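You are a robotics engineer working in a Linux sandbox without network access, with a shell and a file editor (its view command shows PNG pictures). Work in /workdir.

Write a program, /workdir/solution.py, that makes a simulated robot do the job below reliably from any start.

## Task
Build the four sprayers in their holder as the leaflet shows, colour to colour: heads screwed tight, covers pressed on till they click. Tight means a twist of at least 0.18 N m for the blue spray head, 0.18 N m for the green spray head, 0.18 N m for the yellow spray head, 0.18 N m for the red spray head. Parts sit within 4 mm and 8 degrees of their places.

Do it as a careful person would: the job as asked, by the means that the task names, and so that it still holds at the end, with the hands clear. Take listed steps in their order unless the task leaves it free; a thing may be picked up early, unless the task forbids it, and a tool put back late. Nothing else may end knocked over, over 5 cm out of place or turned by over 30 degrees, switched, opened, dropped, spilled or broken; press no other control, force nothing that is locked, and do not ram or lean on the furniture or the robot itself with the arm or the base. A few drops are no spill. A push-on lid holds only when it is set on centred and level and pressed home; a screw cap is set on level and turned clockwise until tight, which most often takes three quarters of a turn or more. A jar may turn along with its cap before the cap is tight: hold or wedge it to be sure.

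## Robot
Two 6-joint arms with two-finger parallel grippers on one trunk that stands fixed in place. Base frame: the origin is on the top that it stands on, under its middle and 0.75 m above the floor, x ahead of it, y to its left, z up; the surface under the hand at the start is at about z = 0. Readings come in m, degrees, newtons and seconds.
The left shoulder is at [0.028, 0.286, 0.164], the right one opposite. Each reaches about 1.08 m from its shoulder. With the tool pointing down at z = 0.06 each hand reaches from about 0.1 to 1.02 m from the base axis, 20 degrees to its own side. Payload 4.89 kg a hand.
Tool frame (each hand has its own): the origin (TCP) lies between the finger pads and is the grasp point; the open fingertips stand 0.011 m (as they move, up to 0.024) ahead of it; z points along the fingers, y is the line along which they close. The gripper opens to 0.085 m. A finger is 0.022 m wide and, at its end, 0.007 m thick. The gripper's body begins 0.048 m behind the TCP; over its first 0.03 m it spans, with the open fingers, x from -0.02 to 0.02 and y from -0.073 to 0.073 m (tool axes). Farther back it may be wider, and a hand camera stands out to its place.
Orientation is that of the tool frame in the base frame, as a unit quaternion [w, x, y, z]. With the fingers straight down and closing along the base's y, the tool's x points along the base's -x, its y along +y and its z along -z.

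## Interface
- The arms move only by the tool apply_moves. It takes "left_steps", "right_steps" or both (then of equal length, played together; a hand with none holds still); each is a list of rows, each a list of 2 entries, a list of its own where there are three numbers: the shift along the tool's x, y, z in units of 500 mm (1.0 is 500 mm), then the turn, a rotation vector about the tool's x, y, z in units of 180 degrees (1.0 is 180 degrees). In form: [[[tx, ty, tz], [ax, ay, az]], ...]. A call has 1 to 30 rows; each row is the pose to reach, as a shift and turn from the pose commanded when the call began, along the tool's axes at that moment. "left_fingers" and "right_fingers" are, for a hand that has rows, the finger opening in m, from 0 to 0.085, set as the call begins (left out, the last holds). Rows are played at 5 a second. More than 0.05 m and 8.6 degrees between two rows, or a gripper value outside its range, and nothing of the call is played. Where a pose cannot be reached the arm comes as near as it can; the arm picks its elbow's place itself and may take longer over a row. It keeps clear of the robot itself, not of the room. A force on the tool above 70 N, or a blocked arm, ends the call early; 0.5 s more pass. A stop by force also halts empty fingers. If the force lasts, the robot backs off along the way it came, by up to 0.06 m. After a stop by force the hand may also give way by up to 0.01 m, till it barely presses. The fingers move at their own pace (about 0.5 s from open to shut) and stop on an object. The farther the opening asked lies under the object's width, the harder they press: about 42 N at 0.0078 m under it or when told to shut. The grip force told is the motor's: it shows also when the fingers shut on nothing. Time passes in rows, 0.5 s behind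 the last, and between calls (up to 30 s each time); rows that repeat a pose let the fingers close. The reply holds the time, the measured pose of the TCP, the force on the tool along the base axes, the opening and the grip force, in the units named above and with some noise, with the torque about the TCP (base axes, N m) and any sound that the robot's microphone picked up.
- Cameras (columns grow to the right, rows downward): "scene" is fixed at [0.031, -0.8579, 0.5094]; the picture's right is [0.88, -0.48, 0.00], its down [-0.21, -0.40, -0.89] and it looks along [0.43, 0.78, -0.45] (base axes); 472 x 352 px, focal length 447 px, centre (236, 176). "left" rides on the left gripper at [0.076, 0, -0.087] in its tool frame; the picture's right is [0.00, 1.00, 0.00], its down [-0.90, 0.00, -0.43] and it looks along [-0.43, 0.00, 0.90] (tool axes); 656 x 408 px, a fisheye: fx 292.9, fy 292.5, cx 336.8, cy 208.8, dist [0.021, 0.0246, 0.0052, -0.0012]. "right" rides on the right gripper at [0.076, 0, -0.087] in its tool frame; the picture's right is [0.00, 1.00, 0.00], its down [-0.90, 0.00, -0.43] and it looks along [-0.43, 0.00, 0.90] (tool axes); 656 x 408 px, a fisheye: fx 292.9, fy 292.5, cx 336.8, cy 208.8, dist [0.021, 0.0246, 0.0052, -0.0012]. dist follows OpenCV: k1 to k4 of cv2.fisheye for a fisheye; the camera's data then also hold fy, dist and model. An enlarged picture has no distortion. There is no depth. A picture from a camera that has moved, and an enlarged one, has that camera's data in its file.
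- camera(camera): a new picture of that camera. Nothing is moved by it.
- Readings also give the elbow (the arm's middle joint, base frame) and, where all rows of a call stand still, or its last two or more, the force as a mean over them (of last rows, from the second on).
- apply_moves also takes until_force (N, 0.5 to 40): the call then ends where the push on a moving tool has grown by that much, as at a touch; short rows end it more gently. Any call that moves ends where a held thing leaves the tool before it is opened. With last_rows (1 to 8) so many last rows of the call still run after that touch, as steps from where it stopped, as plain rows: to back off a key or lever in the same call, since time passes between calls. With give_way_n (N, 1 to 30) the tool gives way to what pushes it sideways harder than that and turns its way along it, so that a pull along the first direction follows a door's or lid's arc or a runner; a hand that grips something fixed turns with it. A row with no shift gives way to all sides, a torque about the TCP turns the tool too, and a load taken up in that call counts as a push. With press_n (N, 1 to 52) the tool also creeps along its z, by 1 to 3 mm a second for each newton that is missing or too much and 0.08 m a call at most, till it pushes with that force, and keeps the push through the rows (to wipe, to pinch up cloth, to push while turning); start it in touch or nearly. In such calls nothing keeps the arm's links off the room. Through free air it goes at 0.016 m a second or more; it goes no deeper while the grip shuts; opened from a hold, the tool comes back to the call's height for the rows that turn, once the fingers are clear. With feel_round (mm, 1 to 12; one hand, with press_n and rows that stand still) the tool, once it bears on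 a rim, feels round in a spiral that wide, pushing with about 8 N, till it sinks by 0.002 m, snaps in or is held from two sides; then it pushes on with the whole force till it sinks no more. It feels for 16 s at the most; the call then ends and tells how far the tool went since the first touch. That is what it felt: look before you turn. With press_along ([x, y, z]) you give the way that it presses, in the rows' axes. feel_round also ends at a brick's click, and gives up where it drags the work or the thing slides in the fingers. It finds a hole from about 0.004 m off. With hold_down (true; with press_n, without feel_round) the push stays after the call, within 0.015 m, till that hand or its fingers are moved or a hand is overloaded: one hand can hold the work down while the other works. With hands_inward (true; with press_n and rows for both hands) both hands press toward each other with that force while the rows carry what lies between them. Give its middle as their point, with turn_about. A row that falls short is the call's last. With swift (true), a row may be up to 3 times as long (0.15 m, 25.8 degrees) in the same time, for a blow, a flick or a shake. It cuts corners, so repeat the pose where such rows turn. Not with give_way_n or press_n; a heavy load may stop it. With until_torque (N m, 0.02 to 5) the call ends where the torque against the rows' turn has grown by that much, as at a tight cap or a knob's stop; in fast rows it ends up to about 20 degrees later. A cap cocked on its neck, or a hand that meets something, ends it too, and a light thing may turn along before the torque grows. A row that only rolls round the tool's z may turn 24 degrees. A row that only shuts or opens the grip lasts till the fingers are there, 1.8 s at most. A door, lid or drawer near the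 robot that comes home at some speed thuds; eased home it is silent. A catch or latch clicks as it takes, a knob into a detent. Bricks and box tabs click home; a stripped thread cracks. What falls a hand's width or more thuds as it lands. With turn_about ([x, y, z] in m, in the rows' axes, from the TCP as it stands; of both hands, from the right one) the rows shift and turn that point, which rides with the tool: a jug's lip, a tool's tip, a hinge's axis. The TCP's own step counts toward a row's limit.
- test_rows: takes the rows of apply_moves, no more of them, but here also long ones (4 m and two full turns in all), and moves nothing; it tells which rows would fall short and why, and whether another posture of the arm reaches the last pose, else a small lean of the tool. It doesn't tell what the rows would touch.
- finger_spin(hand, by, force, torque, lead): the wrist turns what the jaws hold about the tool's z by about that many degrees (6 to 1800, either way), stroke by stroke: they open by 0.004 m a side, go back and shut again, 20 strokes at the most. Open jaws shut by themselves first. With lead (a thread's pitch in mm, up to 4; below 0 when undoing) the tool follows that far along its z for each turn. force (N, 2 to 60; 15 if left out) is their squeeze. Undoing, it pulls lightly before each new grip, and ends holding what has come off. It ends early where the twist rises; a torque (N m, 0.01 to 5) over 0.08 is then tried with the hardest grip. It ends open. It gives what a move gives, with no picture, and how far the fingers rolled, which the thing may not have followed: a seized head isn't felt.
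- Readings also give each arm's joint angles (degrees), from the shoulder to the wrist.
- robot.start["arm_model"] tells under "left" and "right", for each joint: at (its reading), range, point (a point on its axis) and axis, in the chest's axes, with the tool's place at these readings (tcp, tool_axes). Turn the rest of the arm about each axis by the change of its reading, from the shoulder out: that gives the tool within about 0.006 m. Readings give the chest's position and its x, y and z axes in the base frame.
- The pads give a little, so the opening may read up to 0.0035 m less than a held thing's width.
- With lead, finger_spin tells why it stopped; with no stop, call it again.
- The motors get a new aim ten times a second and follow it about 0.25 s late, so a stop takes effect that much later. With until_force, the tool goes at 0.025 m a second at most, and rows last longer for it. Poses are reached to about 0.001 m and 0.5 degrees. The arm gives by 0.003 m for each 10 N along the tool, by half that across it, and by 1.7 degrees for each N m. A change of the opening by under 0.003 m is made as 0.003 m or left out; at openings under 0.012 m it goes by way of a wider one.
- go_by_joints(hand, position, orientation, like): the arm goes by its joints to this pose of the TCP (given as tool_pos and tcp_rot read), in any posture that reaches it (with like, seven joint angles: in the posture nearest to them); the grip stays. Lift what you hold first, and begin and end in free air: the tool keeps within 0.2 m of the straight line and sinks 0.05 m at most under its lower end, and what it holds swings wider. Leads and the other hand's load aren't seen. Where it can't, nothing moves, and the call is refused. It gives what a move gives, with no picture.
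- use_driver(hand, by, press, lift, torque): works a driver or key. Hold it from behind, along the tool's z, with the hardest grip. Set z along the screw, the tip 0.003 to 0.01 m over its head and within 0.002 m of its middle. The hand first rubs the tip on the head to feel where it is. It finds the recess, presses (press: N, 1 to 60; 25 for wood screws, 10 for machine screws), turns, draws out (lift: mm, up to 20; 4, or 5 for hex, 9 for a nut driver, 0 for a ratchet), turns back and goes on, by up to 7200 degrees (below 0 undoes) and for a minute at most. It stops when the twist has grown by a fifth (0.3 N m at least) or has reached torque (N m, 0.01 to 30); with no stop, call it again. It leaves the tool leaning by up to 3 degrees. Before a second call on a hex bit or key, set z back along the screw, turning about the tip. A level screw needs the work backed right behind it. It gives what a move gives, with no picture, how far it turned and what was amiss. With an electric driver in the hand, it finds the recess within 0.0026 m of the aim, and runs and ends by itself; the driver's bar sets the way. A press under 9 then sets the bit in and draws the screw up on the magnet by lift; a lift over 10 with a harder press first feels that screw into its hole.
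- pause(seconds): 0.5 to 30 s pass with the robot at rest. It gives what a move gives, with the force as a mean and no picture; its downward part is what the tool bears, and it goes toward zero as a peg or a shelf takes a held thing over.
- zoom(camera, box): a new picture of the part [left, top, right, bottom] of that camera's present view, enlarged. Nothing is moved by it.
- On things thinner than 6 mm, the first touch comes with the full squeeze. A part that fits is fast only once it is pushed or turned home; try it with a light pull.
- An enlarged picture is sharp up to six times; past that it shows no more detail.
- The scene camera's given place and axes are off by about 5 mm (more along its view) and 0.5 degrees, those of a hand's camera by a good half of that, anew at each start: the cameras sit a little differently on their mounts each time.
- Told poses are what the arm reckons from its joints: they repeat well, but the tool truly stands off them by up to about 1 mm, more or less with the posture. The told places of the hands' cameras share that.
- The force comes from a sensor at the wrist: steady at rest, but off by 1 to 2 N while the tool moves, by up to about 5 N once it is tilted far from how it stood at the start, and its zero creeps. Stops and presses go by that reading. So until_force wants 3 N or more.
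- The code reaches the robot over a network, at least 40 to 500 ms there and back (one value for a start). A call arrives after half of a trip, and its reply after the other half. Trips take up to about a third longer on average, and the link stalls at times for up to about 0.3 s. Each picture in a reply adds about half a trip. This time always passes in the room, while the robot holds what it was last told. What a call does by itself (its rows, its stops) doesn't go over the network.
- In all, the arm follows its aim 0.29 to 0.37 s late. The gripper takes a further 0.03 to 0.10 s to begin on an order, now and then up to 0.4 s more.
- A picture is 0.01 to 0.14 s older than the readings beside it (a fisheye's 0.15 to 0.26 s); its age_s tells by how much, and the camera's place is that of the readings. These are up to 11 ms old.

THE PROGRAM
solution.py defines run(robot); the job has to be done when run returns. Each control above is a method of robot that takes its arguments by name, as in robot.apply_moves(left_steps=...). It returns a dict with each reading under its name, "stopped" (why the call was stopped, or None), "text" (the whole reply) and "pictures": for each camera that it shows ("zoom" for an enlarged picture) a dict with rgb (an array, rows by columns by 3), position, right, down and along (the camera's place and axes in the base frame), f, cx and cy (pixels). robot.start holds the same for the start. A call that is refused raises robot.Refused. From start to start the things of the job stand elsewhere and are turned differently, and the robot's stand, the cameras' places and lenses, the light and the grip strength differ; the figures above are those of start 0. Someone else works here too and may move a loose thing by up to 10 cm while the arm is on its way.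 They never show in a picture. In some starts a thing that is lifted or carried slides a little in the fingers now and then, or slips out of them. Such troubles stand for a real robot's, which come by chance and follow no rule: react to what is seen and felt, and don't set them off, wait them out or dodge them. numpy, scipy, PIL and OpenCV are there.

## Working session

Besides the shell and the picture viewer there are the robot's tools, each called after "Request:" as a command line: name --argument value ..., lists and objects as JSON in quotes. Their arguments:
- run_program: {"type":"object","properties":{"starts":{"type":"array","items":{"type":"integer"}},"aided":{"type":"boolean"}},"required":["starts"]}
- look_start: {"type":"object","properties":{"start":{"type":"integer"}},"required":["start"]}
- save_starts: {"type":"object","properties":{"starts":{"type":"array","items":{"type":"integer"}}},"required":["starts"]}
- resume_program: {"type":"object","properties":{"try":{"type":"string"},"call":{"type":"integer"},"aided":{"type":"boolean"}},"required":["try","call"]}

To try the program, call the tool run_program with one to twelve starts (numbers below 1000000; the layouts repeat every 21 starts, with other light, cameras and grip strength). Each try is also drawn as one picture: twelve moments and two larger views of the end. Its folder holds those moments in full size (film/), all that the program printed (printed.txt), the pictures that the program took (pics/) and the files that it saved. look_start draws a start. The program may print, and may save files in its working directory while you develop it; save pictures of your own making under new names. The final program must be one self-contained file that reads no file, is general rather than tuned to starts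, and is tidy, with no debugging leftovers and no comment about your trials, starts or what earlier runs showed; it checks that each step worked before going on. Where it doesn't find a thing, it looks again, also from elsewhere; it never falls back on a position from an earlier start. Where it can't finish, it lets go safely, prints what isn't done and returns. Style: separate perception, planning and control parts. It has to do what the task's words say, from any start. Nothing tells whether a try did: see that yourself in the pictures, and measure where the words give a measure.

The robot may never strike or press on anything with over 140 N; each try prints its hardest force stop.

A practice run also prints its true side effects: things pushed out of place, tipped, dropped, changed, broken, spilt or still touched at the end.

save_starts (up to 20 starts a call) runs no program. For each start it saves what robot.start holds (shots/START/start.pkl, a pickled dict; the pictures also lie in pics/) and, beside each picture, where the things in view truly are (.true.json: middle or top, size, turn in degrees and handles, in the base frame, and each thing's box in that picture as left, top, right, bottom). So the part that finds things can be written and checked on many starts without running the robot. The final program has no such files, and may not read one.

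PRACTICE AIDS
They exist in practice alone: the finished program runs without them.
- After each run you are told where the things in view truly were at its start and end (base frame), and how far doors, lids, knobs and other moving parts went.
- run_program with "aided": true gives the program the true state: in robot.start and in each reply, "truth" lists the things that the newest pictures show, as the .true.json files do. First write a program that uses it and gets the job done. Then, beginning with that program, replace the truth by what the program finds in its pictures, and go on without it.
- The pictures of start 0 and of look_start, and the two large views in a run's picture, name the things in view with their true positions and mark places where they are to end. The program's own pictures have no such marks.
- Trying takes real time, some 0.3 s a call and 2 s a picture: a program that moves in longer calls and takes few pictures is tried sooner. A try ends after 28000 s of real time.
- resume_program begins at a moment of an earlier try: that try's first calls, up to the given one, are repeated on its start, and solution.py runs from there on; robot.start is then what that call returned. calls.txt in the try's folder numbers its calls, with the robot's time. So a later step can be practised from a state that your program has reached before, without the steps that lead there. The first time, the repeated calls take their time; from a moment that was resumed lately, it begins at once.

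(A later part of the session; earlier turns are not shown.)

Request:
run_program --starts '[26,27,49,29,30,33,55,56,57,58,59,60]' --aided true

```text
start 26: the program ran to its end; ended at 1225 s after 578 calls; force stops 0; side effects: none; picture: runs/045_start26/film.png
truly, at the start (base frame, m): blue label bottle middle [0.418, -0.119, 0.073], turned -21.0 degrees; dip tube middle [0.267, -0.38, 0.083], turned -90.0 degrees; green label bottle middle [0.451, 0.152, 0.073], turned -67.0 degrees; green neck ring middle [0.257, -0.268, 0.006], turned -153.0 degrees; dip tube middle [0.336, -0.38, 0.083], turned -90.0 degrees; yellow label bottle middle [0.438, -0.254, 0.073], turned -163.0 degrees; yellow neck ring middle [0.255, -0.18, 0.006], turned -37.0 degrees; dip tube middle [0.403, -0.38, 0.083], turned -90.0 degrees; red label bottle middle [0.425, -0.001, 0.073], turned 69.0 degrees; red neck ring middle [0.162, -0.28, 0.006], turned 7.0 degrees; dip tube middle [0.472, -0.381, 0.083], turned -90.0 degrees; blue spray head middle [0.566, 0.218, 0.029], turned 35.0 degrees; blue pump cover middle [0.146, -0.105, 0.008], turned -175.0 degrees; green spray head middle [0.156, 0.034, 0.029], turned -37.0 degrees; green pump cover middle [0.039, 0.107, 0.008], turned -68.0 degrees; yellow spray head middle [0.451, 0.284, 0.037], turned 15.0 degrees
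truly, at the end (base frame, m): blue label bottle middle [0.345, 0.095, 0.079], turned -92.0 degrees; blue neck ring middle [0.345, 0.094, 0.128], turned -49.0 degrees; green label bottle middle [0.345, -0.015, 0.079], turned -92.0 degrees; green neck ring middle [0.344, -0.014, 0.128], turned -121.0 degrees; dip tube middle [0.345, -0.234, 0.091], turned -60.0 degrees; yellow label bottle middle [0.345, -0.125, 0.079], turned -92.0 degrees; yellow neck ring middle [0.346, -0.126, 0.128], turned 6.0 degrees; dip tube middle [0.345, -0.125, 0.091], turned -53.0 degrees; red label bottle middle [0.345, -0.235, 0.079], turned 88.0 degrees; red neck ring middle [0.346, -0.234, 0.128], turned 8.0 degrees; dip tube middle [0.345, -0.015, 0.091], turned -45.0 degrees; blue spray head middle [0.345, 0.084, 0.163], turned -90.0 degrees; blue pump cover middle [0.345, 0.091, 0.189], turned -91.0 degrees; green spray head middle [0.345, -0.026, 0.163], turned -89.0 degrees; green pump cover middle [0.345, -0.019, 0.189], turned -89.0 degrees; yellow spray head middle [0.345, -0.136, 0.163], turned -93.0 degrees
All four sprayers are built.
calls 578 cpu 86

start 27: the program ran to its end; ended at 1322 s after 631 calls; force stops 0; side effects: none; picture: runs/045_start27/film.png
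truly, at the start (base frame, m): blue label bottle middle [0.443, -0.11, 0.073], turned -90.0 degrees; blue neck ring middle [0.229, -0.126, 0.006], turned 164.0 degrees; dip tube middle [0.267, -0.38, 0.083], turned -90.0 degrees; green label bottle middle [0.553, 0.198, 0.073], turned -87.0 degrees; green neck ring middle [0.531, -0.337, 0.006], turned 144.0 degrees; dip tube middle [0.336, -0.38, 0.083], turned -90.0 degrees; yellow label bottle middle [0.467, -0.224, 0.073], turned -117.0 degrees; yellow neck ring middle [0.169, -0.22, 0.006], turned -75.0 degrees; dip tube middle [0.403, -0.38, 0.083], turned -90.0 degrees; red label bottle middle [0.455, 0.018, 0.073], turned -108.0 degrees; red neck ring middle [0.194, -0.376, 0.006], turned -71.0 degrees; dip tube middle [0.472, -0.381, 0.083], turned -90.0 degrees; blue spray head middle [0.051, 0.097, 0.029], turned 138.0 degrees; blue pump cover middle [0.434, 0.339, 0.008], turned 143.0 degrees; green spray head middle [0.384, 0.232, 0.037], turned 109.0 degrees; green pump cover middle [0.329, 0.354, 0.008], turned 16.0 degrees
truly, at the end (base frame, m): blue label bottle middle [0.345, 0.095, 0.079], turned -92.0 degrees; blue neck ring middle [0.345, 0.095, 0.128], turned -168.0 degrees; dip tube middle [0.346, 0.095, 0.091], turned -57.0 degrees; green label bottle middle [0.345, -0.015, 0.079], turned -91.0 degrees; green neck ring middle [0.347, -0.015, 0.128], turned 158.0 degrees; dip tube middle [0.345, -0.125, 0.091], turned -48.0 degrees; yellow label bottle middle [0.345, -0.125, 0.079], turned -92.0 degrees; yellow neck ring middle [0.346, -0.125, 0.128], turned -60.0 degrees; dip tube middle [0.344, -0.235, 0.091], turned -59.0 degrees; red label bottle middle [0.345, -0.235, 0.079],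 turned -92.0 degrees; red neck ring middle [0.345, -0.234, 0.128], turned -42.0 degrees; dip tube middle [0.344, -0.014, 0.091], turned -37.0 degrees; blue spray head middle [0.345, 0.084, 0.163], turned -92.0 degrees; blue pump cover middle [0.345, 0.091, 0.189], turned 88.0 degrees; green spray head middle [0.345, -0.026, 0.163], turned -90.0 degrees; green pump cover middle [0.345, -0.019, 0.189], turned -91.0 degrees
Setback: the green pump cover has slipped.
All four sprayers are built.
calls 631 cpu 92

start 49: the program ran to its end; ended at 2397 s after 1101 calls; force stops 0; side effects: sp cover green is still touched; picture: runs/045_start49/film.png
truly, at the start (base frame, m): blue label bottle middle [0.359, 0.114, 0.073], turned -91.0 degrees; blue neck ring middle [0.052, -0.264, 0.006], turned 10.0 degrees; dip tube middle [0.217, -0.33, 0.083], turned -90.0 degrees; green label bottle middle [0.413, 0.236, 0.073], turned 92.0 degrees; green neck ring middle [0.153, -0.141, 0.006], turned 96.0 degrees; dip tube middle [0.286, -0.33, 0.083], turned -90.0 degrees; yellow label bottle middle [0.136, -0.033, 0.073], turned -35.0 degrees; yellow neck ring middle [0.229, -0.168, 0.006], turned 52.0 degrees; dip tube middle [0.353, -0.33, 0.083], turned -90.0 degrees; red label bottle middle [0.39, -0.036, 0.073], turned 91.0 degrees; red neck ring middle [0.365, -0.213, 0.006], turned 118.0 degrees; dip tube middle [0.422, -0.331, 0.083], turned -90.0 degrees; blue spray head middle [0.327, 0.304, 0.037], turned 85.0 degrees; blue pump cover middle [0.341, 0.214, 0.008], turned 161.0 degrees; green spray head middle [0.212, 0.258, 0.036], turned 98.0 degrees; green pump cover middle [0.097, 0.126, 0.008], turned -157.0 degrees
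truly, at the end (base frame, m): blue label bottle middle [0.295, 0.145, 0.079], turned -92.0 degrees; blue neck ring middle [0.296, 0.144, 0.128], turned 54.0 degrees; green label bottle middle [0.296, 0.036, 0.079], turned 90.0 degrees; green neck ring middle [0.297, 0.035, 0.128], turned 120.0 degrees; yellow label bottle middle [0.295, -0.075, 0.079], turned -92.0 degrees; yellow neck ring middle [0.294, -0.076, 0.128], turned 93.0 degrees; dip tube middle [0.295, -0.184, 0.091], turned -95.0 degrees; red label bottle middle [0.295, -0.185, 0.079], turned 88.0 degrees; red neck ring middle [0.295, -0.185, 0.128], turned -165.0 degrees; dip tube middle [0.295, -0.075, 0.091], turned -52.0 degrees; blue spray head middle [0.295, 0.134, 0.163], turned -88.0 degrees; blue pump cover middle [0.341, 0.214, 0.008], turned 161.0 degrees; green spray head middle [0.297, 0.025, 0.163], turned -86.0 degrees; green pump cover middle [0.292, 0.101, 0.259], turned -86.0 degrees; yellow spray head middle [0.295, -0.086, 0.163], turned -89.0 degrees; yellow pump cover middle [0.295, -0.079, 0.189], turned -89.0 degrees
Setback: the yellow neck ring has slipped.
Setback: the green pump cover has slipped.
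Setback: the green pump cover does not go onto its seat.
Setback: the green pump cover does not go onto its seat.
Setback: the green pump cover does not go onto its seat.
Setback: the green pump cover does not go onto its seat.
Setback: the green pump cover does not go onto its seat.
Setback: the green pump cover does not go onto its seat.
Setback: the green pump cover does not go onto its seat.
CUT
calls 1101 cpu 143

start 29: the program ran to its end; ended at 1327 s after 568 calls; force stops 0; side effects: none; picture: runs/045_start29/film.png
truly, at the start (base frame, m): blue label bottle middle [0.422, -0.094, 0.073], turned -40.0 degrees; blue neck ring middle [0.248, -0.396, 0.006], turned 122.0 degrees; dip tube middle [0.267, -0.33, 0.083], turned -90.0 degrees; green label bottle middle [0.401, 0.384, 0.073], turned 131.0 degrees; green neck ring middle [0.062, -0.225, 0.006], turned -25.0 degrees; dip tube middle [0.336, -0.331, 0.083], turned -92.0 degrees; yellow label bottle middle [0.433, -0.191, 0.073], turned 171.0 degrees; yellow neck ring middle [0.152, -0.119, 0.006], turned -87.0 degrees; dip tube middle [0.403, -0.33, 0.083], turned -90.0 degrees; red label bottle middle [0.454, 0.091, 0.073], turned -157.0 degrees; red neck ring middle [0.18, -0.181, 0.006], turned -93.0 degrees; dip tube middle [0.472, -0.331, 0.083], turned -90.0 degrees; blue spray head middle [0.564, 0.289, 0.029], turned -109.0 degrees; blue pump cover middle [0.232, 0.136, 0.008], turned -117.0 degrees; green spray head middle [0.183, 0.334, 0.015], turned 74.0 degrees; green pump cover middle [0.249, -0.056, 0.008], turned 171.0 degrees
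truly, at the end (base frame, m): blue label bottle middle [0.345, 0.145, 0.079], turned -92.0 degrees; blue neck ring middle [0.345, 0.144, 0.128], turned 89.0 degrees; green label bottle middle [0.345, 0.035, 0.079], turned 88.0 degrees; green neck ring middle [0.344, 0.035, 0.128], turned 12.0 degrees; yellow label bottle middle [0.345, -0.075, 0.079], turned -92.0 degrees; yellow neck ring middle [0.345, -0.075, 0.128], turned -66.0 degrees; dip tube middle [0.345, -0.075, 0.091], turned -56.0 degrees; red label bottle middle [0.345, -0.185, 0.079], turned 88.0 degrees; red neck ring middle [0.345, -0.184, 0.128], turned -85.0 degrees; dip tube middle [0.345, 0.034, 0.091], turned -52.0 degrees; blue spray head middle [0.345, 0.134, 0.163], turned -89.0 degrees; blue pump cover middle [0.345, 0.141, 0.189], turned -89.0 degrees; green spray head middle [0.345, 0.024, 0.163], turned -89.0 degrees; green pump cover middle [0.345, 0.031, 0.189], turned -90.0 degrees; yellow spray head middle [0.345, -0.086, 0.163], turned -89.0 degrees; yellow pump cover middle [0.345, -0.079, 0.189], turned 91.0 degrees
All four sprayers are built.
calls 568 cpu 82

start 30: the program ran to its end; ended at 1228 s after 595 calls; force stops 0; side effects: none; picture: runs/045_start30/film.png
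truly, at the start (base frame, m): blue label bottle middle [0.267, -0.061, 0.073], turned 42.0 degrees; blue neck ring middle [0.258, -0.156, 0.006], turned 124.0 degrees; dip tube middle [0.267, -0.38, 0.083], turned -90.0 degrees; green label bottle middle [0.422, 0.07, 0.073], turned -21.0 degrees; green neck ring middle [0.467, -0.206, 0.006], turned -163.0 degrees; dip tube middle [0.336, -0.38, 0.083], turned -90.0 degrees; yellow label bottle middle [0.431, -0.538, 0.073], turned -96.0 degrees; yellow neck ring middle [0.221, -0.256, 0.006], turned -150.0 degrees; dip tube middle [0.403, -0.38, 0.083], turned -90.0 degrees; red label bottle middle [0.431, -0.05, 0.073], turned -103.0 degrees; red neck ring middle [0.47, -0.445, 0.006], turned 94.0 degrees; dip tube middle [0.472, -0.381, 0.083], turned -90.0 degrees; blue spray head middle [0.394, 0.178, 0.029], turned 86.0 degrees; blue pump cover middle [0.095, 0.177, 0.008], turned 130.0 degrees; green spray head middle [0.295, 0.234, 0.037], turned -56.0 degrees; green pump cover middle [0.38, 0.336, 0.008], turned 110.0 degrees
truly, at the end (base frame, m): blue label bottle middle [0.345, 0.095, 0.079], turned 89.0 degrees; blue neck ring middle [0.345, 0.097, 0.128], turned 160.0 degrees; dip tube middle [0.346, 0.095, 0.091], turned -52.0 degrees; green label bottle middle [0.345, -0.015, 0.079], turned -92.0 degrees; green neck ring middle [0.345, -0.015, 0.128], turned -159.0 degrees; dip tube middle [0.345, -0.124, 0.091], turned -43.0 degrees; yellow label bottle middle [0.345, -0.125, 0.079], turned -92.0 degrees; yellow neck ring middle [0.346, -0.124, 0.128], turned -139.0 degrees; red label bottle middle [0.345, -0.235, 0.079], turned -92.0 degrees; red neck ring middle [0.345, -0.236, 0.128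], turned 135.0 degrees; blue spray head middle [0.345, 0.084, 0.163], turned -91.0 degrees; blue pump cover middle [0.345, 0.091, 0.189], turned 89.0 degrees; green spray head middle [0.345, -0.026, 0.163], turned -89.0 degrees; green pump cover middle [0.345, -0.019, 0.189], turned 91.0 degrees; yellow spray head middle [0.345, -0.136, 0.163], turned -88.0 degrees; yellow pump cover middle [0.345, -0.129, 0.189], turned -89.0 degrees
All four sprayers are built.
calls 595 cpu 104

start 33: the program ran to its end; ended at 1257 s after 596 calls; force stops 0; side effects: none; picture: runs/045_start33/film.png
truly, at the start (base frame, m): blue label bottle middle [0.204, -0.139, 0.073], turned -100.0 degrees; blue neck ring middle [0.408, -0.224, 0.006], turned 84.0 degrees; dip tube middle [0.217, -0.33, 0.083], turned -90.0 degrees; green label bottle middle [0.472, 0.238, 0.073], turned -178.0 degrees; green neck ring middle [0.206, -0.232, 0.006], turned 121.0 degrees; dip tube middle [0.286, -0.33, 0.083], turned -90.0 degrees; yellow label bottle middle [0.093, -0.191, 0.073], turned -6.0 degrees; yellow neck ring middle [0.216, -0.065, 0.006], turned -75.0 degrees; dip tube middle [0.353, -0.33, 0.083], turned -90.0 degrees; red label bottle middle [0.368, 0.106, 0.073], turned 173.0 degrees; red neck ring middle [0.12, 0.017, 0.006], turned -48.0 degrees; dip tube middle [0.422, -0.33, 0.083], turned -90.0 degrees; blue spray head middle [0.1, 0.271, 0.029], turned 81.0 degrees; blue pump cover middle [0.38, 0.172, 0.008], turned -2.0 degrees; green spray head middle [0.24, 0.435, 0.029], turned -76.0 degrees; green pump cover middle [0.029, 0.095, 0.008], turned 148.0 degrees
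truly, at the end (base frame, m): blue label bottle middle [0.295, 0.145, 0.079], turned -92.0 degrees; blue neck ring middle [0.295, 0.146, 0.128], turned 111.0 degrees; green label bottle middle [0.295, 0.035, 0.079], turned 89.0 degrees; green neck ring middle [0.295, 0.034, 0.128], turned 152.0 degrees; yellow label bottle middle [0.295, -0.075, 0.079], turned 88.0 degrees; yellow neck ring middle [0.296, -0.075, 0.128], turned -20.0 degrees; dip tube middle [0.295, -0.184, 0.091], turned -88.0 degrees; red label bottle middle [0.295, -0.185, 0.079], turned 88.0 degrees; red neck ring middle [0.295, -0.184, 0.128], turned -93.0 degrees; dip tube middle [0.295, -0.074, 0.091], turned -55.0 degrees; blue spray head middle [0.295, 0.134, 0.163], turned -89.0 degrees; blue pump cover middle [0.295, 0.141, 0.189], turned -90.0 degrees; green spray head middle [0.296, 0.024, 0.163], turned -87.0 degrees; green pump cover middle [0.295, 0.031, 0.189], turned 93.0 degrees; yellow spray head middle [0.295, -0.086, 0.163], turned -88.0 degrees; yellow pump cover middle [0.295, -0.079, 0.189], turned 92.0 degrees
Setback: the green neck ring is no longer where it was.
Setback: the blue spray head has slipped.
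All four sprayers are built.
calls 596 cpu 103

start 55: the program ran to its end; ended at 1398 s after 551 calls; force stops 0; side effects: none; picture: runs/045_start55/film.png
truly, at the start (base frame, m): blue label bottle middle [0.405, 0.077, 0.073], turned 17.0 degrees; blue neck ring middle [0.224, 0.013, 0.006], turned -167.0 degrees; dip tube middle [0.217, -0.23, 0.083], turned -90.0 degrees; green label bottle middle [0.275, 0.507, 0.073], turned -178.0 degrees; green neck ring middle [0.048, -0.192, 0.006], turned -70.0 degrees; dip tube middle [0.286, -0.23, 0.083], turned -90.0 degrees; yellow label bottle middle [0.163, -0.096, 0.073], turned 175.0 degrees; yellow neck ring middle [0.101, 0.115, 0.006], turned 67.0 degrees; dip tube middle [0.353, -0.23, 0.083], turned -90.0 degrees; red label bottle middle [0.381, 0.254, 0.073], turned 1.0 degrees; red neck ring middle [0.325, -0.326, 0.006], turned -25.0 degrees; dip tube middle [0.422, -0.23, 0.083], turned -90.0 degrees; blue spray head middle [0.514, 0.366, 0.029], turned -107.0 degrees; blue pump cover middle [0.231, 0.343, 0.008], turned 17.0 degrees; green spray head middle [0.406, 0.172, 0.029], turned -153.0 degrees; green pump cover middle [0.059, 0.228, 0.008], turned -80.0 degrees
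truly, at the end (base frame, m): blue label bottle middle [0.295, 0.245, 0.079], turned 89.0 degrees; blue neck ring middle [0.296, 0.246, 0.128], turned 124.0 degrees; green label bottle middle [0.295, 0.135, 0.079], turned 89.0 degrees; green neck ring middle [0.296, 0.135, 0.128], turned -20.0 degrees; yellow label bottle middle [0.295, 0.025, 0.079], turned -92.0 degrees; yellow neck ring middle [0.296, 0.025, 0.128], turned 20.0 degrees; red label bottle middle [0.295, -0.085, 0.079], turned -91.0 degrees; dip tube middle [0.295, 0.024, 0.091], turned -93.0 degrees; blue spray head middle [0.296, 0.234, 0.163], turned -86.0 degrees; blue pump cover middle [0.295, 0.241, 0.189], turned 93.0 degrees; green spray head middle [0.296, 0.124, 0.163], turned -88.0 degrees; green pump cover middle [0.295, 0.131, 0.189], turned -88.0 degrees; yellow spray head middle [0.295, 0.014, 0.163], turned -89.0 degrees; yellow pump cover middle [0.295, 0.021, 0.189], turned 91.0 degrees; red spray head middle [0.296, -0.096, 0.163], turned -89.0 degrees; red pump cover middle [0.295, -0.089, 0.189], turned -89.0 degrees
All four sprayers are built.
calls 551 cpu 120

start 56: the program ran to its end; ended at 1123 s after 531 calls; force stops 0; side effects: none; picture: runs/045_start56/film.png
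truly, at the start (base frame, m): blue label bottle middle [0.613, -0.38, 0.073], turned -161.0 degrees; blue neck ring middle [0.23, -0.037, 0.006], turned 3.0 degrees; dip tube middle [0.267, -0.38, 0.083], turned -90.0 degrees; green label bottle middle [0.556, 0.29, 0.073], turned -87.0 degrees; green neck ring middle [0.292, -0.47, 0.006], turned -153.0 degrees; dip tube middle [0.336, -0.38, 0.083], turned -90.0 degrees; yellow label bottle middle [0.417, -0.166, 0.073], turned -50.0 degrees; yellow neck ring middle [0.164, -0.377, 0.006], turned 162.0 degrees; dip tube middle [0.403, -0.38, 0.083], turned -90.0 degrees; red label bottle middle [0.444, -0.026, 0.073], turned -104.0 degrees; red neck ring middle [0.278, -0.215, 0.006], turned 66.0 degrees; dip tube middle [0.472, -0.38, 0.083], turned -90.0 degrees; blue spray head middle [0.171, 0.275, 0.029], turned 174.0 degrees; blue pump cover middle [0.238, 0.111, 0.008], turned -123.0 degrees; green spray head middle [0.433, 0.377, 0.029], turned -74.0 degrees; green pump cover middle [0.155, 0.048, 0.008], turned 87.0 degrees
truly, at the end (base frame, m): blue label bottle middle [0.345, 0.095, 0.079], turned -92.0 degrees; blue neck ring middle [0.345, 0.095, 0.128], turned 29.0 degrees; dip tube middle [0.368, -0.35, 0.012], turned 133.0 degrees; green label bottle middle [0.345, -0.015, 0.079], turned -91.0 degrees; green neck ring middle [0.346, -0.014, 0.128], turned 154.0 degrees; dip tube middle [0.346, -0.014, 0.091], turned -35.0 degrees; yellow label bottle middle [0.346, -0.125, 0.079], turned -90.0 degrees; yellow neck ring middle [0.164, -0.377, 0.006], turned 162.0 degrees; dip tube middle [0.345, -0.235, 0.091], turned -69.0 degrees; red label bottle middle [0.345, -0.235, 0.079], turned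 -92.0 degrees; red neck ring middle [0.345, -0.234, 0.128], turned 67.0 degrees; dip tube middle [0.346, 0.095, 0.091], turned -38.0 degrees; blue spray head middle [0.344, 0.084, 0.163], turned -94.0 degrees; blue pump cover middle [0.345, 0.091, 0.189], turned -94.0 degrees; green spray head middle [0.346, -0.026, 0.163], turned -88.0 degrees; green pump cover middle [0.345, -0.019, 0.189], turned 92.0 degrees
Setback: the fingers met something on their way to the dip tube.
Leaving the yellow sprayer: no hand can get at its neck ring.
Setback: the red spray head is no longer where it was.
Not fitted: yellow neck ring, yellow dip tube, yellow spray head, yellow pump cover.
calls 531 cpu 182

start 57: the program ran to its end; ended at 1694 s after 729 calls; force stops 0; side effects: none; picture: runs/045_start57/film.png
truly, at the start (base frame, m): blue label bottle middle [0.325, -0.247, 0.073], turned -140.0 degrees; blue neck ring middle [0.318, -0.169, 0.006], turned 96.0 degrees; dip tube middle [0.167, -0.33, 0.083], turned -90.0 degrees; green label bottle middle [0.354, 0.139, 0.073], turned 8.0 degrees; green neck ring middle [0.254, -0.41, 0.006], turned 146.0 degrees; dip tube middle [0.236, -0.33, 0.083], turned -90.0 degrees; yellow label bottle middle [0.346, -0.009, 0.073], turned 53.0 degrees; yellow neck ring middle [0.118, -0.031, 0.006], turned 22.0 degrees; dip tube middle [0.303, -0.33, 0.083], turned -90.0 degrees; red label bottle middle [0.352, -0.096, 0.073], turned 142.0 degrees; red neck ring middle [0.324, -0.41, 0.006], turned 98.0 degrees; dip tube middle [0.372, -0.33, 0.083], turned -90.0 degrees; blue spray head middle [0.205, 0.423, 0.029], turned 62.0 degrees; blue pump cover middle [-0.019, 0.223, 0.008], turned -119.0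 degrees; green spray head middle [0.176, 0.212, 0.03], turned 165.0 degrees; green pump cover middle [0.364, 0.227, 0.008], turned 138.0 degrees
truly, at the end (base frame, m): blue label bottle middle [0.245, 0.145, 0.079], turned -92.0 degrees; blue neck ring middle [0.246, 0.145, 0.128], turned 107.0 degrees; green label bottle middle [0.245, 0.035, 0.079], turned 88.0 degrees; green neck ring middle [0.246, 0.035, 0.128], turned 155.0 degrees; dip tube middle [0.245, -0.185, 0.091], turned -96.0 degrees; yellow label bottle middle [0.245, -0.075, 0.079], turned 88.0 degrees; yellow neck ring middle [0.244, -0.074, 0.128], turned 29.0 degrees; dip tube middle [0.245, 0.035, 0.091], turned -80.0 degrees; red label bottle middle [0.245, -0.185, 0.079], turned 88.0 degrees; red neck ring middle [0.244, -0.184, 0.128], turned 91.0 degrees; dip tube middle [0.244, -0.075, 0.091], turned -52.0 degrees; blue spray head middle [0.245, 0.134, 0.163], turned -88.0 degrees; blue pump cover middle [0.245, 0.141, 0.189], turned -88.0 degrees; green spray head middle [0.245, 0.024, 0.163], turned -91.0 degrees; green pump cover middle [0.245, 0.031, 0.189], turned 89.0 degrees; yellow spray head middle [0.245, -0.086, 0.163], turned -92.0 degrees
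Setback: the red neck ring is no longer where it was.
Setback: the yellow spray head does not go onto its seat.
Setback: the green spray head does not go onto its seat.
All four sprayers are built.
calls 729 cpu 95

start 58: the program ran to its end; ended at 1400 s after 636 calls; force stops 0; side effects: none; picture: runs/045_start58/film.png
truly, at the start (base frame, m): blue label bottle middle [0.403, -0.073, 0.073], turned -41.0 degrees; blue neck ring middle [0.148, -0.15, 0.006], turned -58.0 degrees; dip tube middle [0.217, -0.33, 0.083], turned -90.0 degrees; green label bottle middle [0.35, 0.23, 0.073], turned -65.0 degrees; green neck ring middle [0.396, -0.197, 0.006], turned 103.0 degrees; dip tube middle [0.286, -0.33, 0.083], turned -90.0 degrees; yellow label bottle middle [0.261, -0.424, 0.073], turned -103.0 degrees; yellow neck ring middle [0.207, -0.049, 0.006], turned -168.0 degrees; dip tube middle [0.353, -0.33, 0.083], turned -90.0 degrees; red label bottle middle [0.412, 0.017, 0.073], turned 150.0 degrees; red neck ring middle [0.147, -0.236, 0.006], turned -123.0 degrees; dip tube middle [0.422, -0.33, 0.083], turned -90.0 degrees; blue spray head middle [0.205, 0.047, 0.029], turned 82.0 degrees; blue pump cover middle [0.137, -0.055, 0.008], turned -55.0 degrees; green spray head middle [0.063, 0.166, 0.029], turned -23.0 degrees; green pump cover middle [0.046, -0.078, 0.008], turned -176.0 degrees
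truly, at the end (base frame, m): blue label bottle middle [0.295, 0.145, 0.079], turned -92.0 degrees; blue neck ring middle [0.296, 0.145, 0.128], turned -20.0 degrees; dip tube middle [0.295, 0.146, 0.091], turned -61.0 degrees; green label bottle middle [0.295, 0.035, 0.079], turned -92.0 degrees; green neck ring middle [0.295, 0.036, 0.128], turned 112.0 degrees; dip tube middle [0.295, 0.035, 0.091], turned -77.0 degrees; yellow label bottle middle [0.295, -0.075, 0.079], turned -92.0 degrees; yellow neck ring middle [0.294, -0.074, 0.128], turned 137.0 degrees; dip tube middle [0.294, -0.184, 0.091], turned -97.0 degrees; red label bottle middle [0.295, -0.185, 0.079], turned 88.0 degrees; red neck ring middle [0.295, -0.185, 0.128], turned -113.0 degrees; dip tube middle [0.296, -0.075, 0.091], turned -51.0 degrees; blue spray head middle [0.295, 0.134, 0.163], turned -88.0 degrees; blue pump cover middle [0.295, 0.141, 0.189], turned -88.0 degrees; green spray head middle [0.296, 0.024, 0.163], turned -87.0 degrees; green pump cover middle [0.295, 0.031, 0.189], turned 92.0 degrees
Setback: the way to the red spray head is no longer free.
All four sprayers are built.
calls 636 cpu 104

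start 59: the program ran to its end; ended at 1443 s after 676 calls; force stops 0; side effects: none; picture: runs/045_start59/film.png
truly, at the start (base frame, m): blue label bottle middle [0.454, -0.078, 0.073], turned 172.0 degrees; blue neck ring middle [0.266, -0.174, 0.006], turned 17.0 degrees; dip tube middle [0.267, -0.38, 0.083], turned -90.0 degrees; green label bottle middle [0.145, 0.106, 0.073], turned -58.0 degrees; green neck ring middle [0.475, -0.204, 0.006], turned -90.0 degrees; dip tube middle [0.336, -0.38, 0.083], turned -90.0 degrees; yellow label bottle middle [0.4, -0.471, 0.073], turned -166.0 degrees; yellow neck ring middle [0.231, -0.095, 0.006], turned -123.0 degrees; dip tube middle [0.403, -0.38, 0.083], turned -90.0 degrees; red label bottle middle [0.411, -0.233, 0.073], turned 86.0 degrees; red neck ring middle [0.261, -0.279, 0.006], turned -149.0 degrees; dip tube middle [0.472, -0.381, 0.083], turned -90.0 degrees; blue spray head middle [0.407, 0.401, 0.029], turned -160.0 degrees; blue pump cover middle [0.463, 0.098, 0.008], turned -177.0 degrees; green spray head middle [0.149, 0.25, 0.029], turned -78.0 degrees; green pump cover middle [0.307, 0.323, 0.008], turned 171.0 degrees
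truly, at the end (base frame, m): blue label bottle middle [0.345, 0.095, 0.079], turned -92.0 degrees; blue neck ring middle [0.345, 0.094, 0.128], turned 120.0 degrees; dip tube middle [0.345, 0.095, 0.091], turned -55.0 degrees; green label bottle middle [0.345, -0.015, 0.079], turned -92.0 degrees; green neck ring middle [0.345, -0.013, 0.128], turned -54.0 degrees; dip tube middle [0.345, -0.124, 0.091], turned -41.0 degrees; yellow label bottle middle [0.345, -0.125, 0.079], turned -92.0 degrees; yellow neck ring middle [0.345, -0.124, 0.128], turned -126.0 degrees; dip tube middle [0.344, -0.235, 0.091], turned -81.0 degrees; red label bottle middle [0.345, -0.235, 0.079], turned 88.0 degrees; red neck ring middle [0.346, -0.235, 0.128], turned -113.0 degrees; dip tube middle [0.345, -0.014, 0.091], turned -59.0 degrees; blue spray head middle [0.345, 0.084, 0.163], turned -89.0 degrees; blue pump cover middle [0.345, 0.091, 0.189], turned -89.0 degrees; green spray head middle [0.335, -0.011, 0.163], turned 159.0 degrees; green pump cover middle [0.341, -0.013, 0.189], turned 159.0 degrees
Setback: the blue spray head has slipped.
All four sprayers are built.
calls 676 cpu 74

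start 60: the program ran to its end; ended at 1082 s after 523 calls; force stops 0; side effects: none; picture: runs/045_start60/film.png
truly, at the start (base frame, m): blue label bottle middle [0.418, -0.046, 0.073], turned 124.0 degrees; blue neck ring middle [0.268, 0.04, 0.006], turned -135.0 degrees; dip tube middle [0.267, -0.33, 0.083], turned -90.0 degrees; green label bottle middle [0.458, 0.11, 0.073], turned 53.0 degrees; green neck ring middle [0.166, -0.339, 0.006], turned 13.0 degrees; dip tube middle [0.337, -0.331, 0.083], turned -91.0 degrees; yellow label bottle middle [0.583, -0.37, 0.073], turned 162.0 degrees; yellow neck ring middle [0.198, -0.272, 0.006], turned -158.0 degrees; dip tube middle [0.403, -0.33, 0.083], turned -90.0 degrees; red label bottle middle [0.245, -0.151, 0.073], turned -99.0 degrees; red neck ring middle [0.151, -0.166, 0.006], turned 35.0 degrees; dip tube middle [0.472, -0.33, 0.083], turned -90.0 degrees; blue spray head middle [0.43, 0.2, 0.029], turned -157.0 degrees; blue pump cover middle [0.253, 0.104, 0.008], turned 5.0 degrees; green spray head middle [0.138, 0.045, 0.029], turned -99.0 degrees; green pump cover middle [0.283, 0.419, 0.008], turned 75.0 degrees
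truly, at the end (base frame, m): blue label bottle middle [0.345, 0.145, 0.079], turned 88.0 degrees; blue neck ring middle [0.345, 0.145, 0.128], turned 166.0 degrees; dip tube middle [0.345, 0.145, 0.091], turned -52.0 degrees; green label bottle middle [0.345, 0.035, 0.079], turned 88.0 degrees; green neck ring middle [0.345, 0.036, 0.128], turned 50.0 degrees; dip tube middle [0.344, -0.185, 0.091], turned -97.0 degrees; yellow label bottle middle [0.345, -0.075, 0.079], turned -92.0 degrees; yellow neck ring middle [0.345, -0.074, 0.128], turned -141.0 degrees; dip tube middle [0.345, -0.074, 0.091], turned -65.0 degrees; red label bottle middle [0.345, -0.185, 0.079], turned -92.0 degrees; red neck ring middle [0.345, -0.186, 0.128], turned 52.0 degrees; dip tube middle [0.345, 0.035, 0.091], turned -52.0 degrees; blue spray head middle [0.346, 0.134, 0.163], turned -87.0 degrees; blue pump cover middle [0.345, 0.141, 0.189], turned -87.0 degrees; green spray head middle [0.345, 0.024, 0.163], turned -88.0 degrees; green pump cover middle [0.345, 0.031, 0.189], turned 92.0 degrees
All four sprayers are built.
calls 523 cpu 60
```

```bash
cd /workdir; cat tmp/sim1.txt | wc -l; awk '/-- pick green spray head/{f=1} f{print} /-- screwed green/{exit}' runs/045_start59/log.txt | cut -c1-190 | tail -52
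```

```text
132
  #381 t780 r 3  [343.0 -16.4 221.8] yaw 179.2 F [0.5 -0.1 -0.1] Tz 0.01 w 24.8 36 q -139   
  #382 t783 r 18 force=4 [343.1 -15.8 199.4] yaw 178.7 F [0.0 -0.4 1.0] Tz 0.02 w 24.8 36 q -139 row 14 (right hand): touch  
-- lowered green spray head True calls 36 at [-1.2 -2.1 7.5] seat [-0.3 0.4 0.0]
  #383 t788 r 21 torque=0.3 [344.9 -14.8 197.6] yaw 14.0 F [1.5 1.6 4.2] Tz 0.06 w 24.8 36 q 24   
  #384 t792 r 18 torque=0.3 [343.8 -17.1 196.2] yaw -129.6 F [1.7 -0.7 8.0] Tz 0.05 w 24.8 36 q 169   
  #385 t794 r 1  [343.4 -16.5 196.3] yaw -129.7 F [2.4 -2.0 0.9] Tz 0.02 w 24.8 36 q 169   
  #386 t795 r 1 fingers=0.044 [343.5 -16.5 196.3] yaw -129.7 F [0.1 -0.7 0.6] Tz 0.00 w 43.9 0 q 168   
  #387 t800 r 23  [344.2 -15.0 232.3] yaw 34.7 F [0.7 -0.3 0.1] Tz 0.01 w 43.9 0 q 4   
  #388 t801 r 2  [344.2 -15.0 232.3] yaw 50.6 F [0.4 -0.4 0.2] Tz 0.02 w 43.9 0 q -11   
  #389 t804 r 8 force=4 [343.7 -15.0 196.4] yaw 50.4 F [0.6 -0.3 0.6] Tz 0.02 w 43.9 0 q -11   
  #390 t805 r 1 fingers=0 [344.0 -14.9 196.6] yaw 50.4 F [0.5 -0.4 0.3] Tz 0.03 w 24.8 36 q -11   
  #391 t810 r 21 torque=0.3 [343.7 -16.3 195.6] yaw -114.3 F [1.7 0.3 6.9] Tz 0.03 w 24.8 36 q 153   
  #392 t811 r 1  [343.4 -16.1 195.6] yaw -114.9 F [2.3 -0.3 2.9] Tz 0.03 w 24.8 36 q 153   
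  #393 t812 r 1 fingers=0.044 [343.4 -16.0 194.3] yaw -114.7 F [0.1 -0.9 0.8] Tz 0.02 w 43.9 0 q 153   
  #394 t818 r 23  [343.9 -15.0 230.4] yaw 49.8 F [0.8 -0.6 -0.4] Tz 0.00 w 43.9 0 q -10   
  #395 t819 r 2  [343.7 -14.9 230.2] yaw 65.1 F [0.2 -0.5 0.2] Tz 0.01 w 43.9 0 q -25   
  #396 t821 r 8 force=4 [343.8 -15.5 194.8] yaw 65.5 F [-0.5 -0.3 0.2] Tz 0.02 w 43.9 0 q -26   
  #397 t823 r 1 fingers=0 [343.8 -15.5 195.2] yaw 65.5 F [-0.2 -0.6 0.1] Tz 0.03 w 24.8 36 q -26   
  #398 t825 r 4 torque=0.3 [344.3 -15.5 194.9] yaw 34.0 F [-0.5 -1.0 4.9] Tz 0.05 w 24.8 36 q 5   
  #399 t826 r 4 torque=0.3 [344.5 -15.5 194.8] yaw 21.9 F [-0.3 -0.6 5.7] Tz 0.04 w 24.8 36 q 17   
  #400 t828 r 4 torque=0.3 [344.5 -15.4 194.7] yaw 10.1 F [-1.2 -0.7 4.8] Tz 0.05 w 24.8 35 q 28   
  #401 t830 r 4 torque=0.3 [344.5 -15.5 194.7] yaw -2.1 F [-0.2 0.4 4.4] Tz 0.05 w 24.8 35 q 40   
  #402 t831 r 4 torque=0.3 [344.4 -15.2 194.5] yaw -14.1 F [-0.5 -0.3 4.3] Tz 0.04 w 24.8 36 q 52   
  #403 t833 r 4 torque=0.3 [344.1 -15.9 194.5] yaw -25.9 F [0.0 0.7 5.4] Tz 0.04 w 24.8 35 q 64   
  #404 t834 r 2  [344.6 -15.4 194.4] yaw -25.9 F [-1.5 1.0 17.5] Tz 0.05 w 24.8 36 q 64   
  #405 t838 r 18 torque=0.3 [344.8 -15.3 192.5] yaw -130.1 F [1.8 1.3 14.2] Tz 0.05 w 24.8 36 q 169   
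  #406 t840 r 3  [343.5 -16.1 193.5] yaw -130.2 F [1.5 0.5 0.4] Tz 0.10 w 24.8 36 q 169   
  #407 t841 r 1 fingers=0.044 [343.0 -17.0 193.7] yaw -130.1 F [-0.2 -0.3 0.4] Tz 0.01 w 43.9 0 q 169   
  #408 t846 r 23  [343.8 -15.6 229.7] yaw 33.9 F [0.2 -0.4 -0.2] Tz 0.00 w 43.9 0 q 5   
  #409 t848 r 2  [343.7 -15.6 229.5] yaw 49.8 F [0.1 -0.2 0.2] Tz 0.04 w 43.9 0 q -10   
  #410 t850 r 8 force=4 [342.7 -15.3 194.0] yaw 49.7 F [0.1 -0.6 0.4] Tz 0.02 w 43.9 0 q -10   
  #411 t851 r 1 fingers=0 [343.1 -15.2 194.5] yaw 49.7 F [1.0 -0.8 1.1] Tz 0.03 w 24.8 36 q -10   
  #412 t852 r 3  [343.9 -15.2 193.7] yaw 49.7 F [0.3 -2.8 19.2] Tz 0.03 w 24.8 35 q -10   
  #413 t857 r 20 torque=0.3 [344.7 -15.7 191.5] yaw -65.8 F [0.0 1.6 13.0] Tz 0.04 w 24.8 36 q 104   
  #414 t864 r 30 torque=0.2 [344.4 -15.8 191.0] yaw -89.7 F [1.1 1.1 17.2] Tz 0.04 w 24.8 36 q 128   
  #415 t871 r 30 torque=0.2 [344.5 -15.5 190.6] yaw -114.2 F [2.0 0.9 15.0] Tz 0.07 w 24.8 36 q 153   
  #416 t872 r 4  [343.5 -15.9 194.0] yaw -114.0 F [1.7 0.5 -0.1] Tz 0.05 w 24.8 36 q 153   
  #417 t874 r 1 fingers=0.044 [342.6 -17.3 194.0] yaw -113.9 F [0.1 -0.9 -0.3] Tz 0.01 w 43.9 0 q 153   
  #418 t879 r 23  [343.6 -15.3 230.2] yaw 50.6 F [0.0 -0.6 0.9] Tz 0.01 w 43.9 0 q -11   
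  #419 t880 r 2  [343.1 -15.3 230.1] yaw 66.1 F [0.2 -0.4 -0.3] Tz 0.02 w 43.9 0 q -26   
  #420 t883 r 9 force=4 [343.0 -15.1 193.5] yaw 65.9 F [0.4 -0.3 0.0] Tz 0.01 w 43.9 0 q -26   
  #421 t884 r 1 fingers=0 [343.1 -15.1 193.8] yaw 65.9 F [0.4 -0.7 0.9] Tz 0.00 w 24.8 36 q -26   
  #422 t886 r 3  [343.9 -14.9 190.7] yaw 66.1 F [0.0 -1.5 10.6] Tz 0.04 w 24.8 36 q -26   
  #423 t892 r 30 torque=0.2 [344.7 -14.8 190.1] yaw 42.0 F [0.2 -0.5 15.3] Tz 0.04 w 24.8 36 q -3   
  #424 t899 r 30 torque=0.2 [344.8 -14.8 189.7] yaw 17.9 F [-0.3 -0.4 15.5] Tz 0.08 w 24.8 36 q 21   
  #425 t906 r 30 torque=0.2 [344.9 -15.0 189.2] yaw -5.9 F [-0.9 -0.2 15.9] Tz 0.05 w 24.8 36 q 44   
  #426 t911 r 30 torque=0.2 [344.8 -14.7 191.3] yaw -21.6 F [-0.8 -0.4 7.1] Tz 0.07 w 24.8 36 q 60 row 23 (right hand): the torque grew by the amount asked  
  #427 t913 r 3  [344.8 -14.4 188.9] yaw -21.6 F [-3.1 -2.0 19.2] Tz 0.06 w 24.8 35 q 60   
  #428 t914 r 1  [345.0 -14.5 188.9] yaw -21.8 F [-3.8 -1.1 22.8] Tz 0.23 w 24.8 36 q 60   
  #429 t915 r 1  [345.0 -14.1 188.8] yaw -22.0 F [-4.1 -2.8 24.8] Tz 0.44 w 24.8 36 q 60   
  #430 t916 r 5  [344.7 -14.9 192.0] yaw -21.8 F [-0.2 0.3 3.3] Tz 0.12 w 24.8 36 q 60   
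-- screwed green spray head heading 157.3 Tz 0.12
```

```bash
cd /workdir; ls; wc -l src/*.py; ps aux | grep python | head; grep -cE "TROUBLE|GIVE UP" tmp/sim1.txt; tail -5 tmp/sim1.txt | cut -c1-200
```

```text
build.py
dbg.py
dev.py
dp.py
ev.py
exp
fr.py
kin0.py
lo.py
log.txt
m.png
m_holder.py
nw.py
pics
pl.py
runs
rv.py
rw.py
sc.py
shots
sim.py
solution.py
src
start0
sub.py
sv.py
t.py
t2.py
tmp
tools.py
   106 src/a_geometry.py
   131 src/b_shapes.py
   248 src/c_models.py
   231 src/d_vision.py
   101 src/e_fit.py
   397 src/f_world.py
   277 src/g1_planning.py
   255 src/g2_transfer.py
   163 src/h_control.py
   154 src/i_cell.py
   329 src/j_job.py
  2392 total
agent    10166  0.0  0.0   4320  2612 ?        S    14:35   0:00 grep python
72
== (17, 157, 0.4) drops 4 picks 29 rows 2244 left 0 cpu 66
== (18, 158, 0.4) drops 8 picks 36 rows 2919 left 0 cpu 131
   GIVE UP no hand can get at its neck ring [313. -75.  30.] rel [ 55. -32.  30.] tilt 83 tmp/snap_18_158_12.pkl
   GIVE UP no hand can get at its pump cover [ 538. -277.   13.] rel [258. 192.  13.] tilt 90 tmp/snap_18_158_46.pkl
== (19, 159, 0.4) drops 7 picks 35 rows 2806 left 0 cpu 74
```

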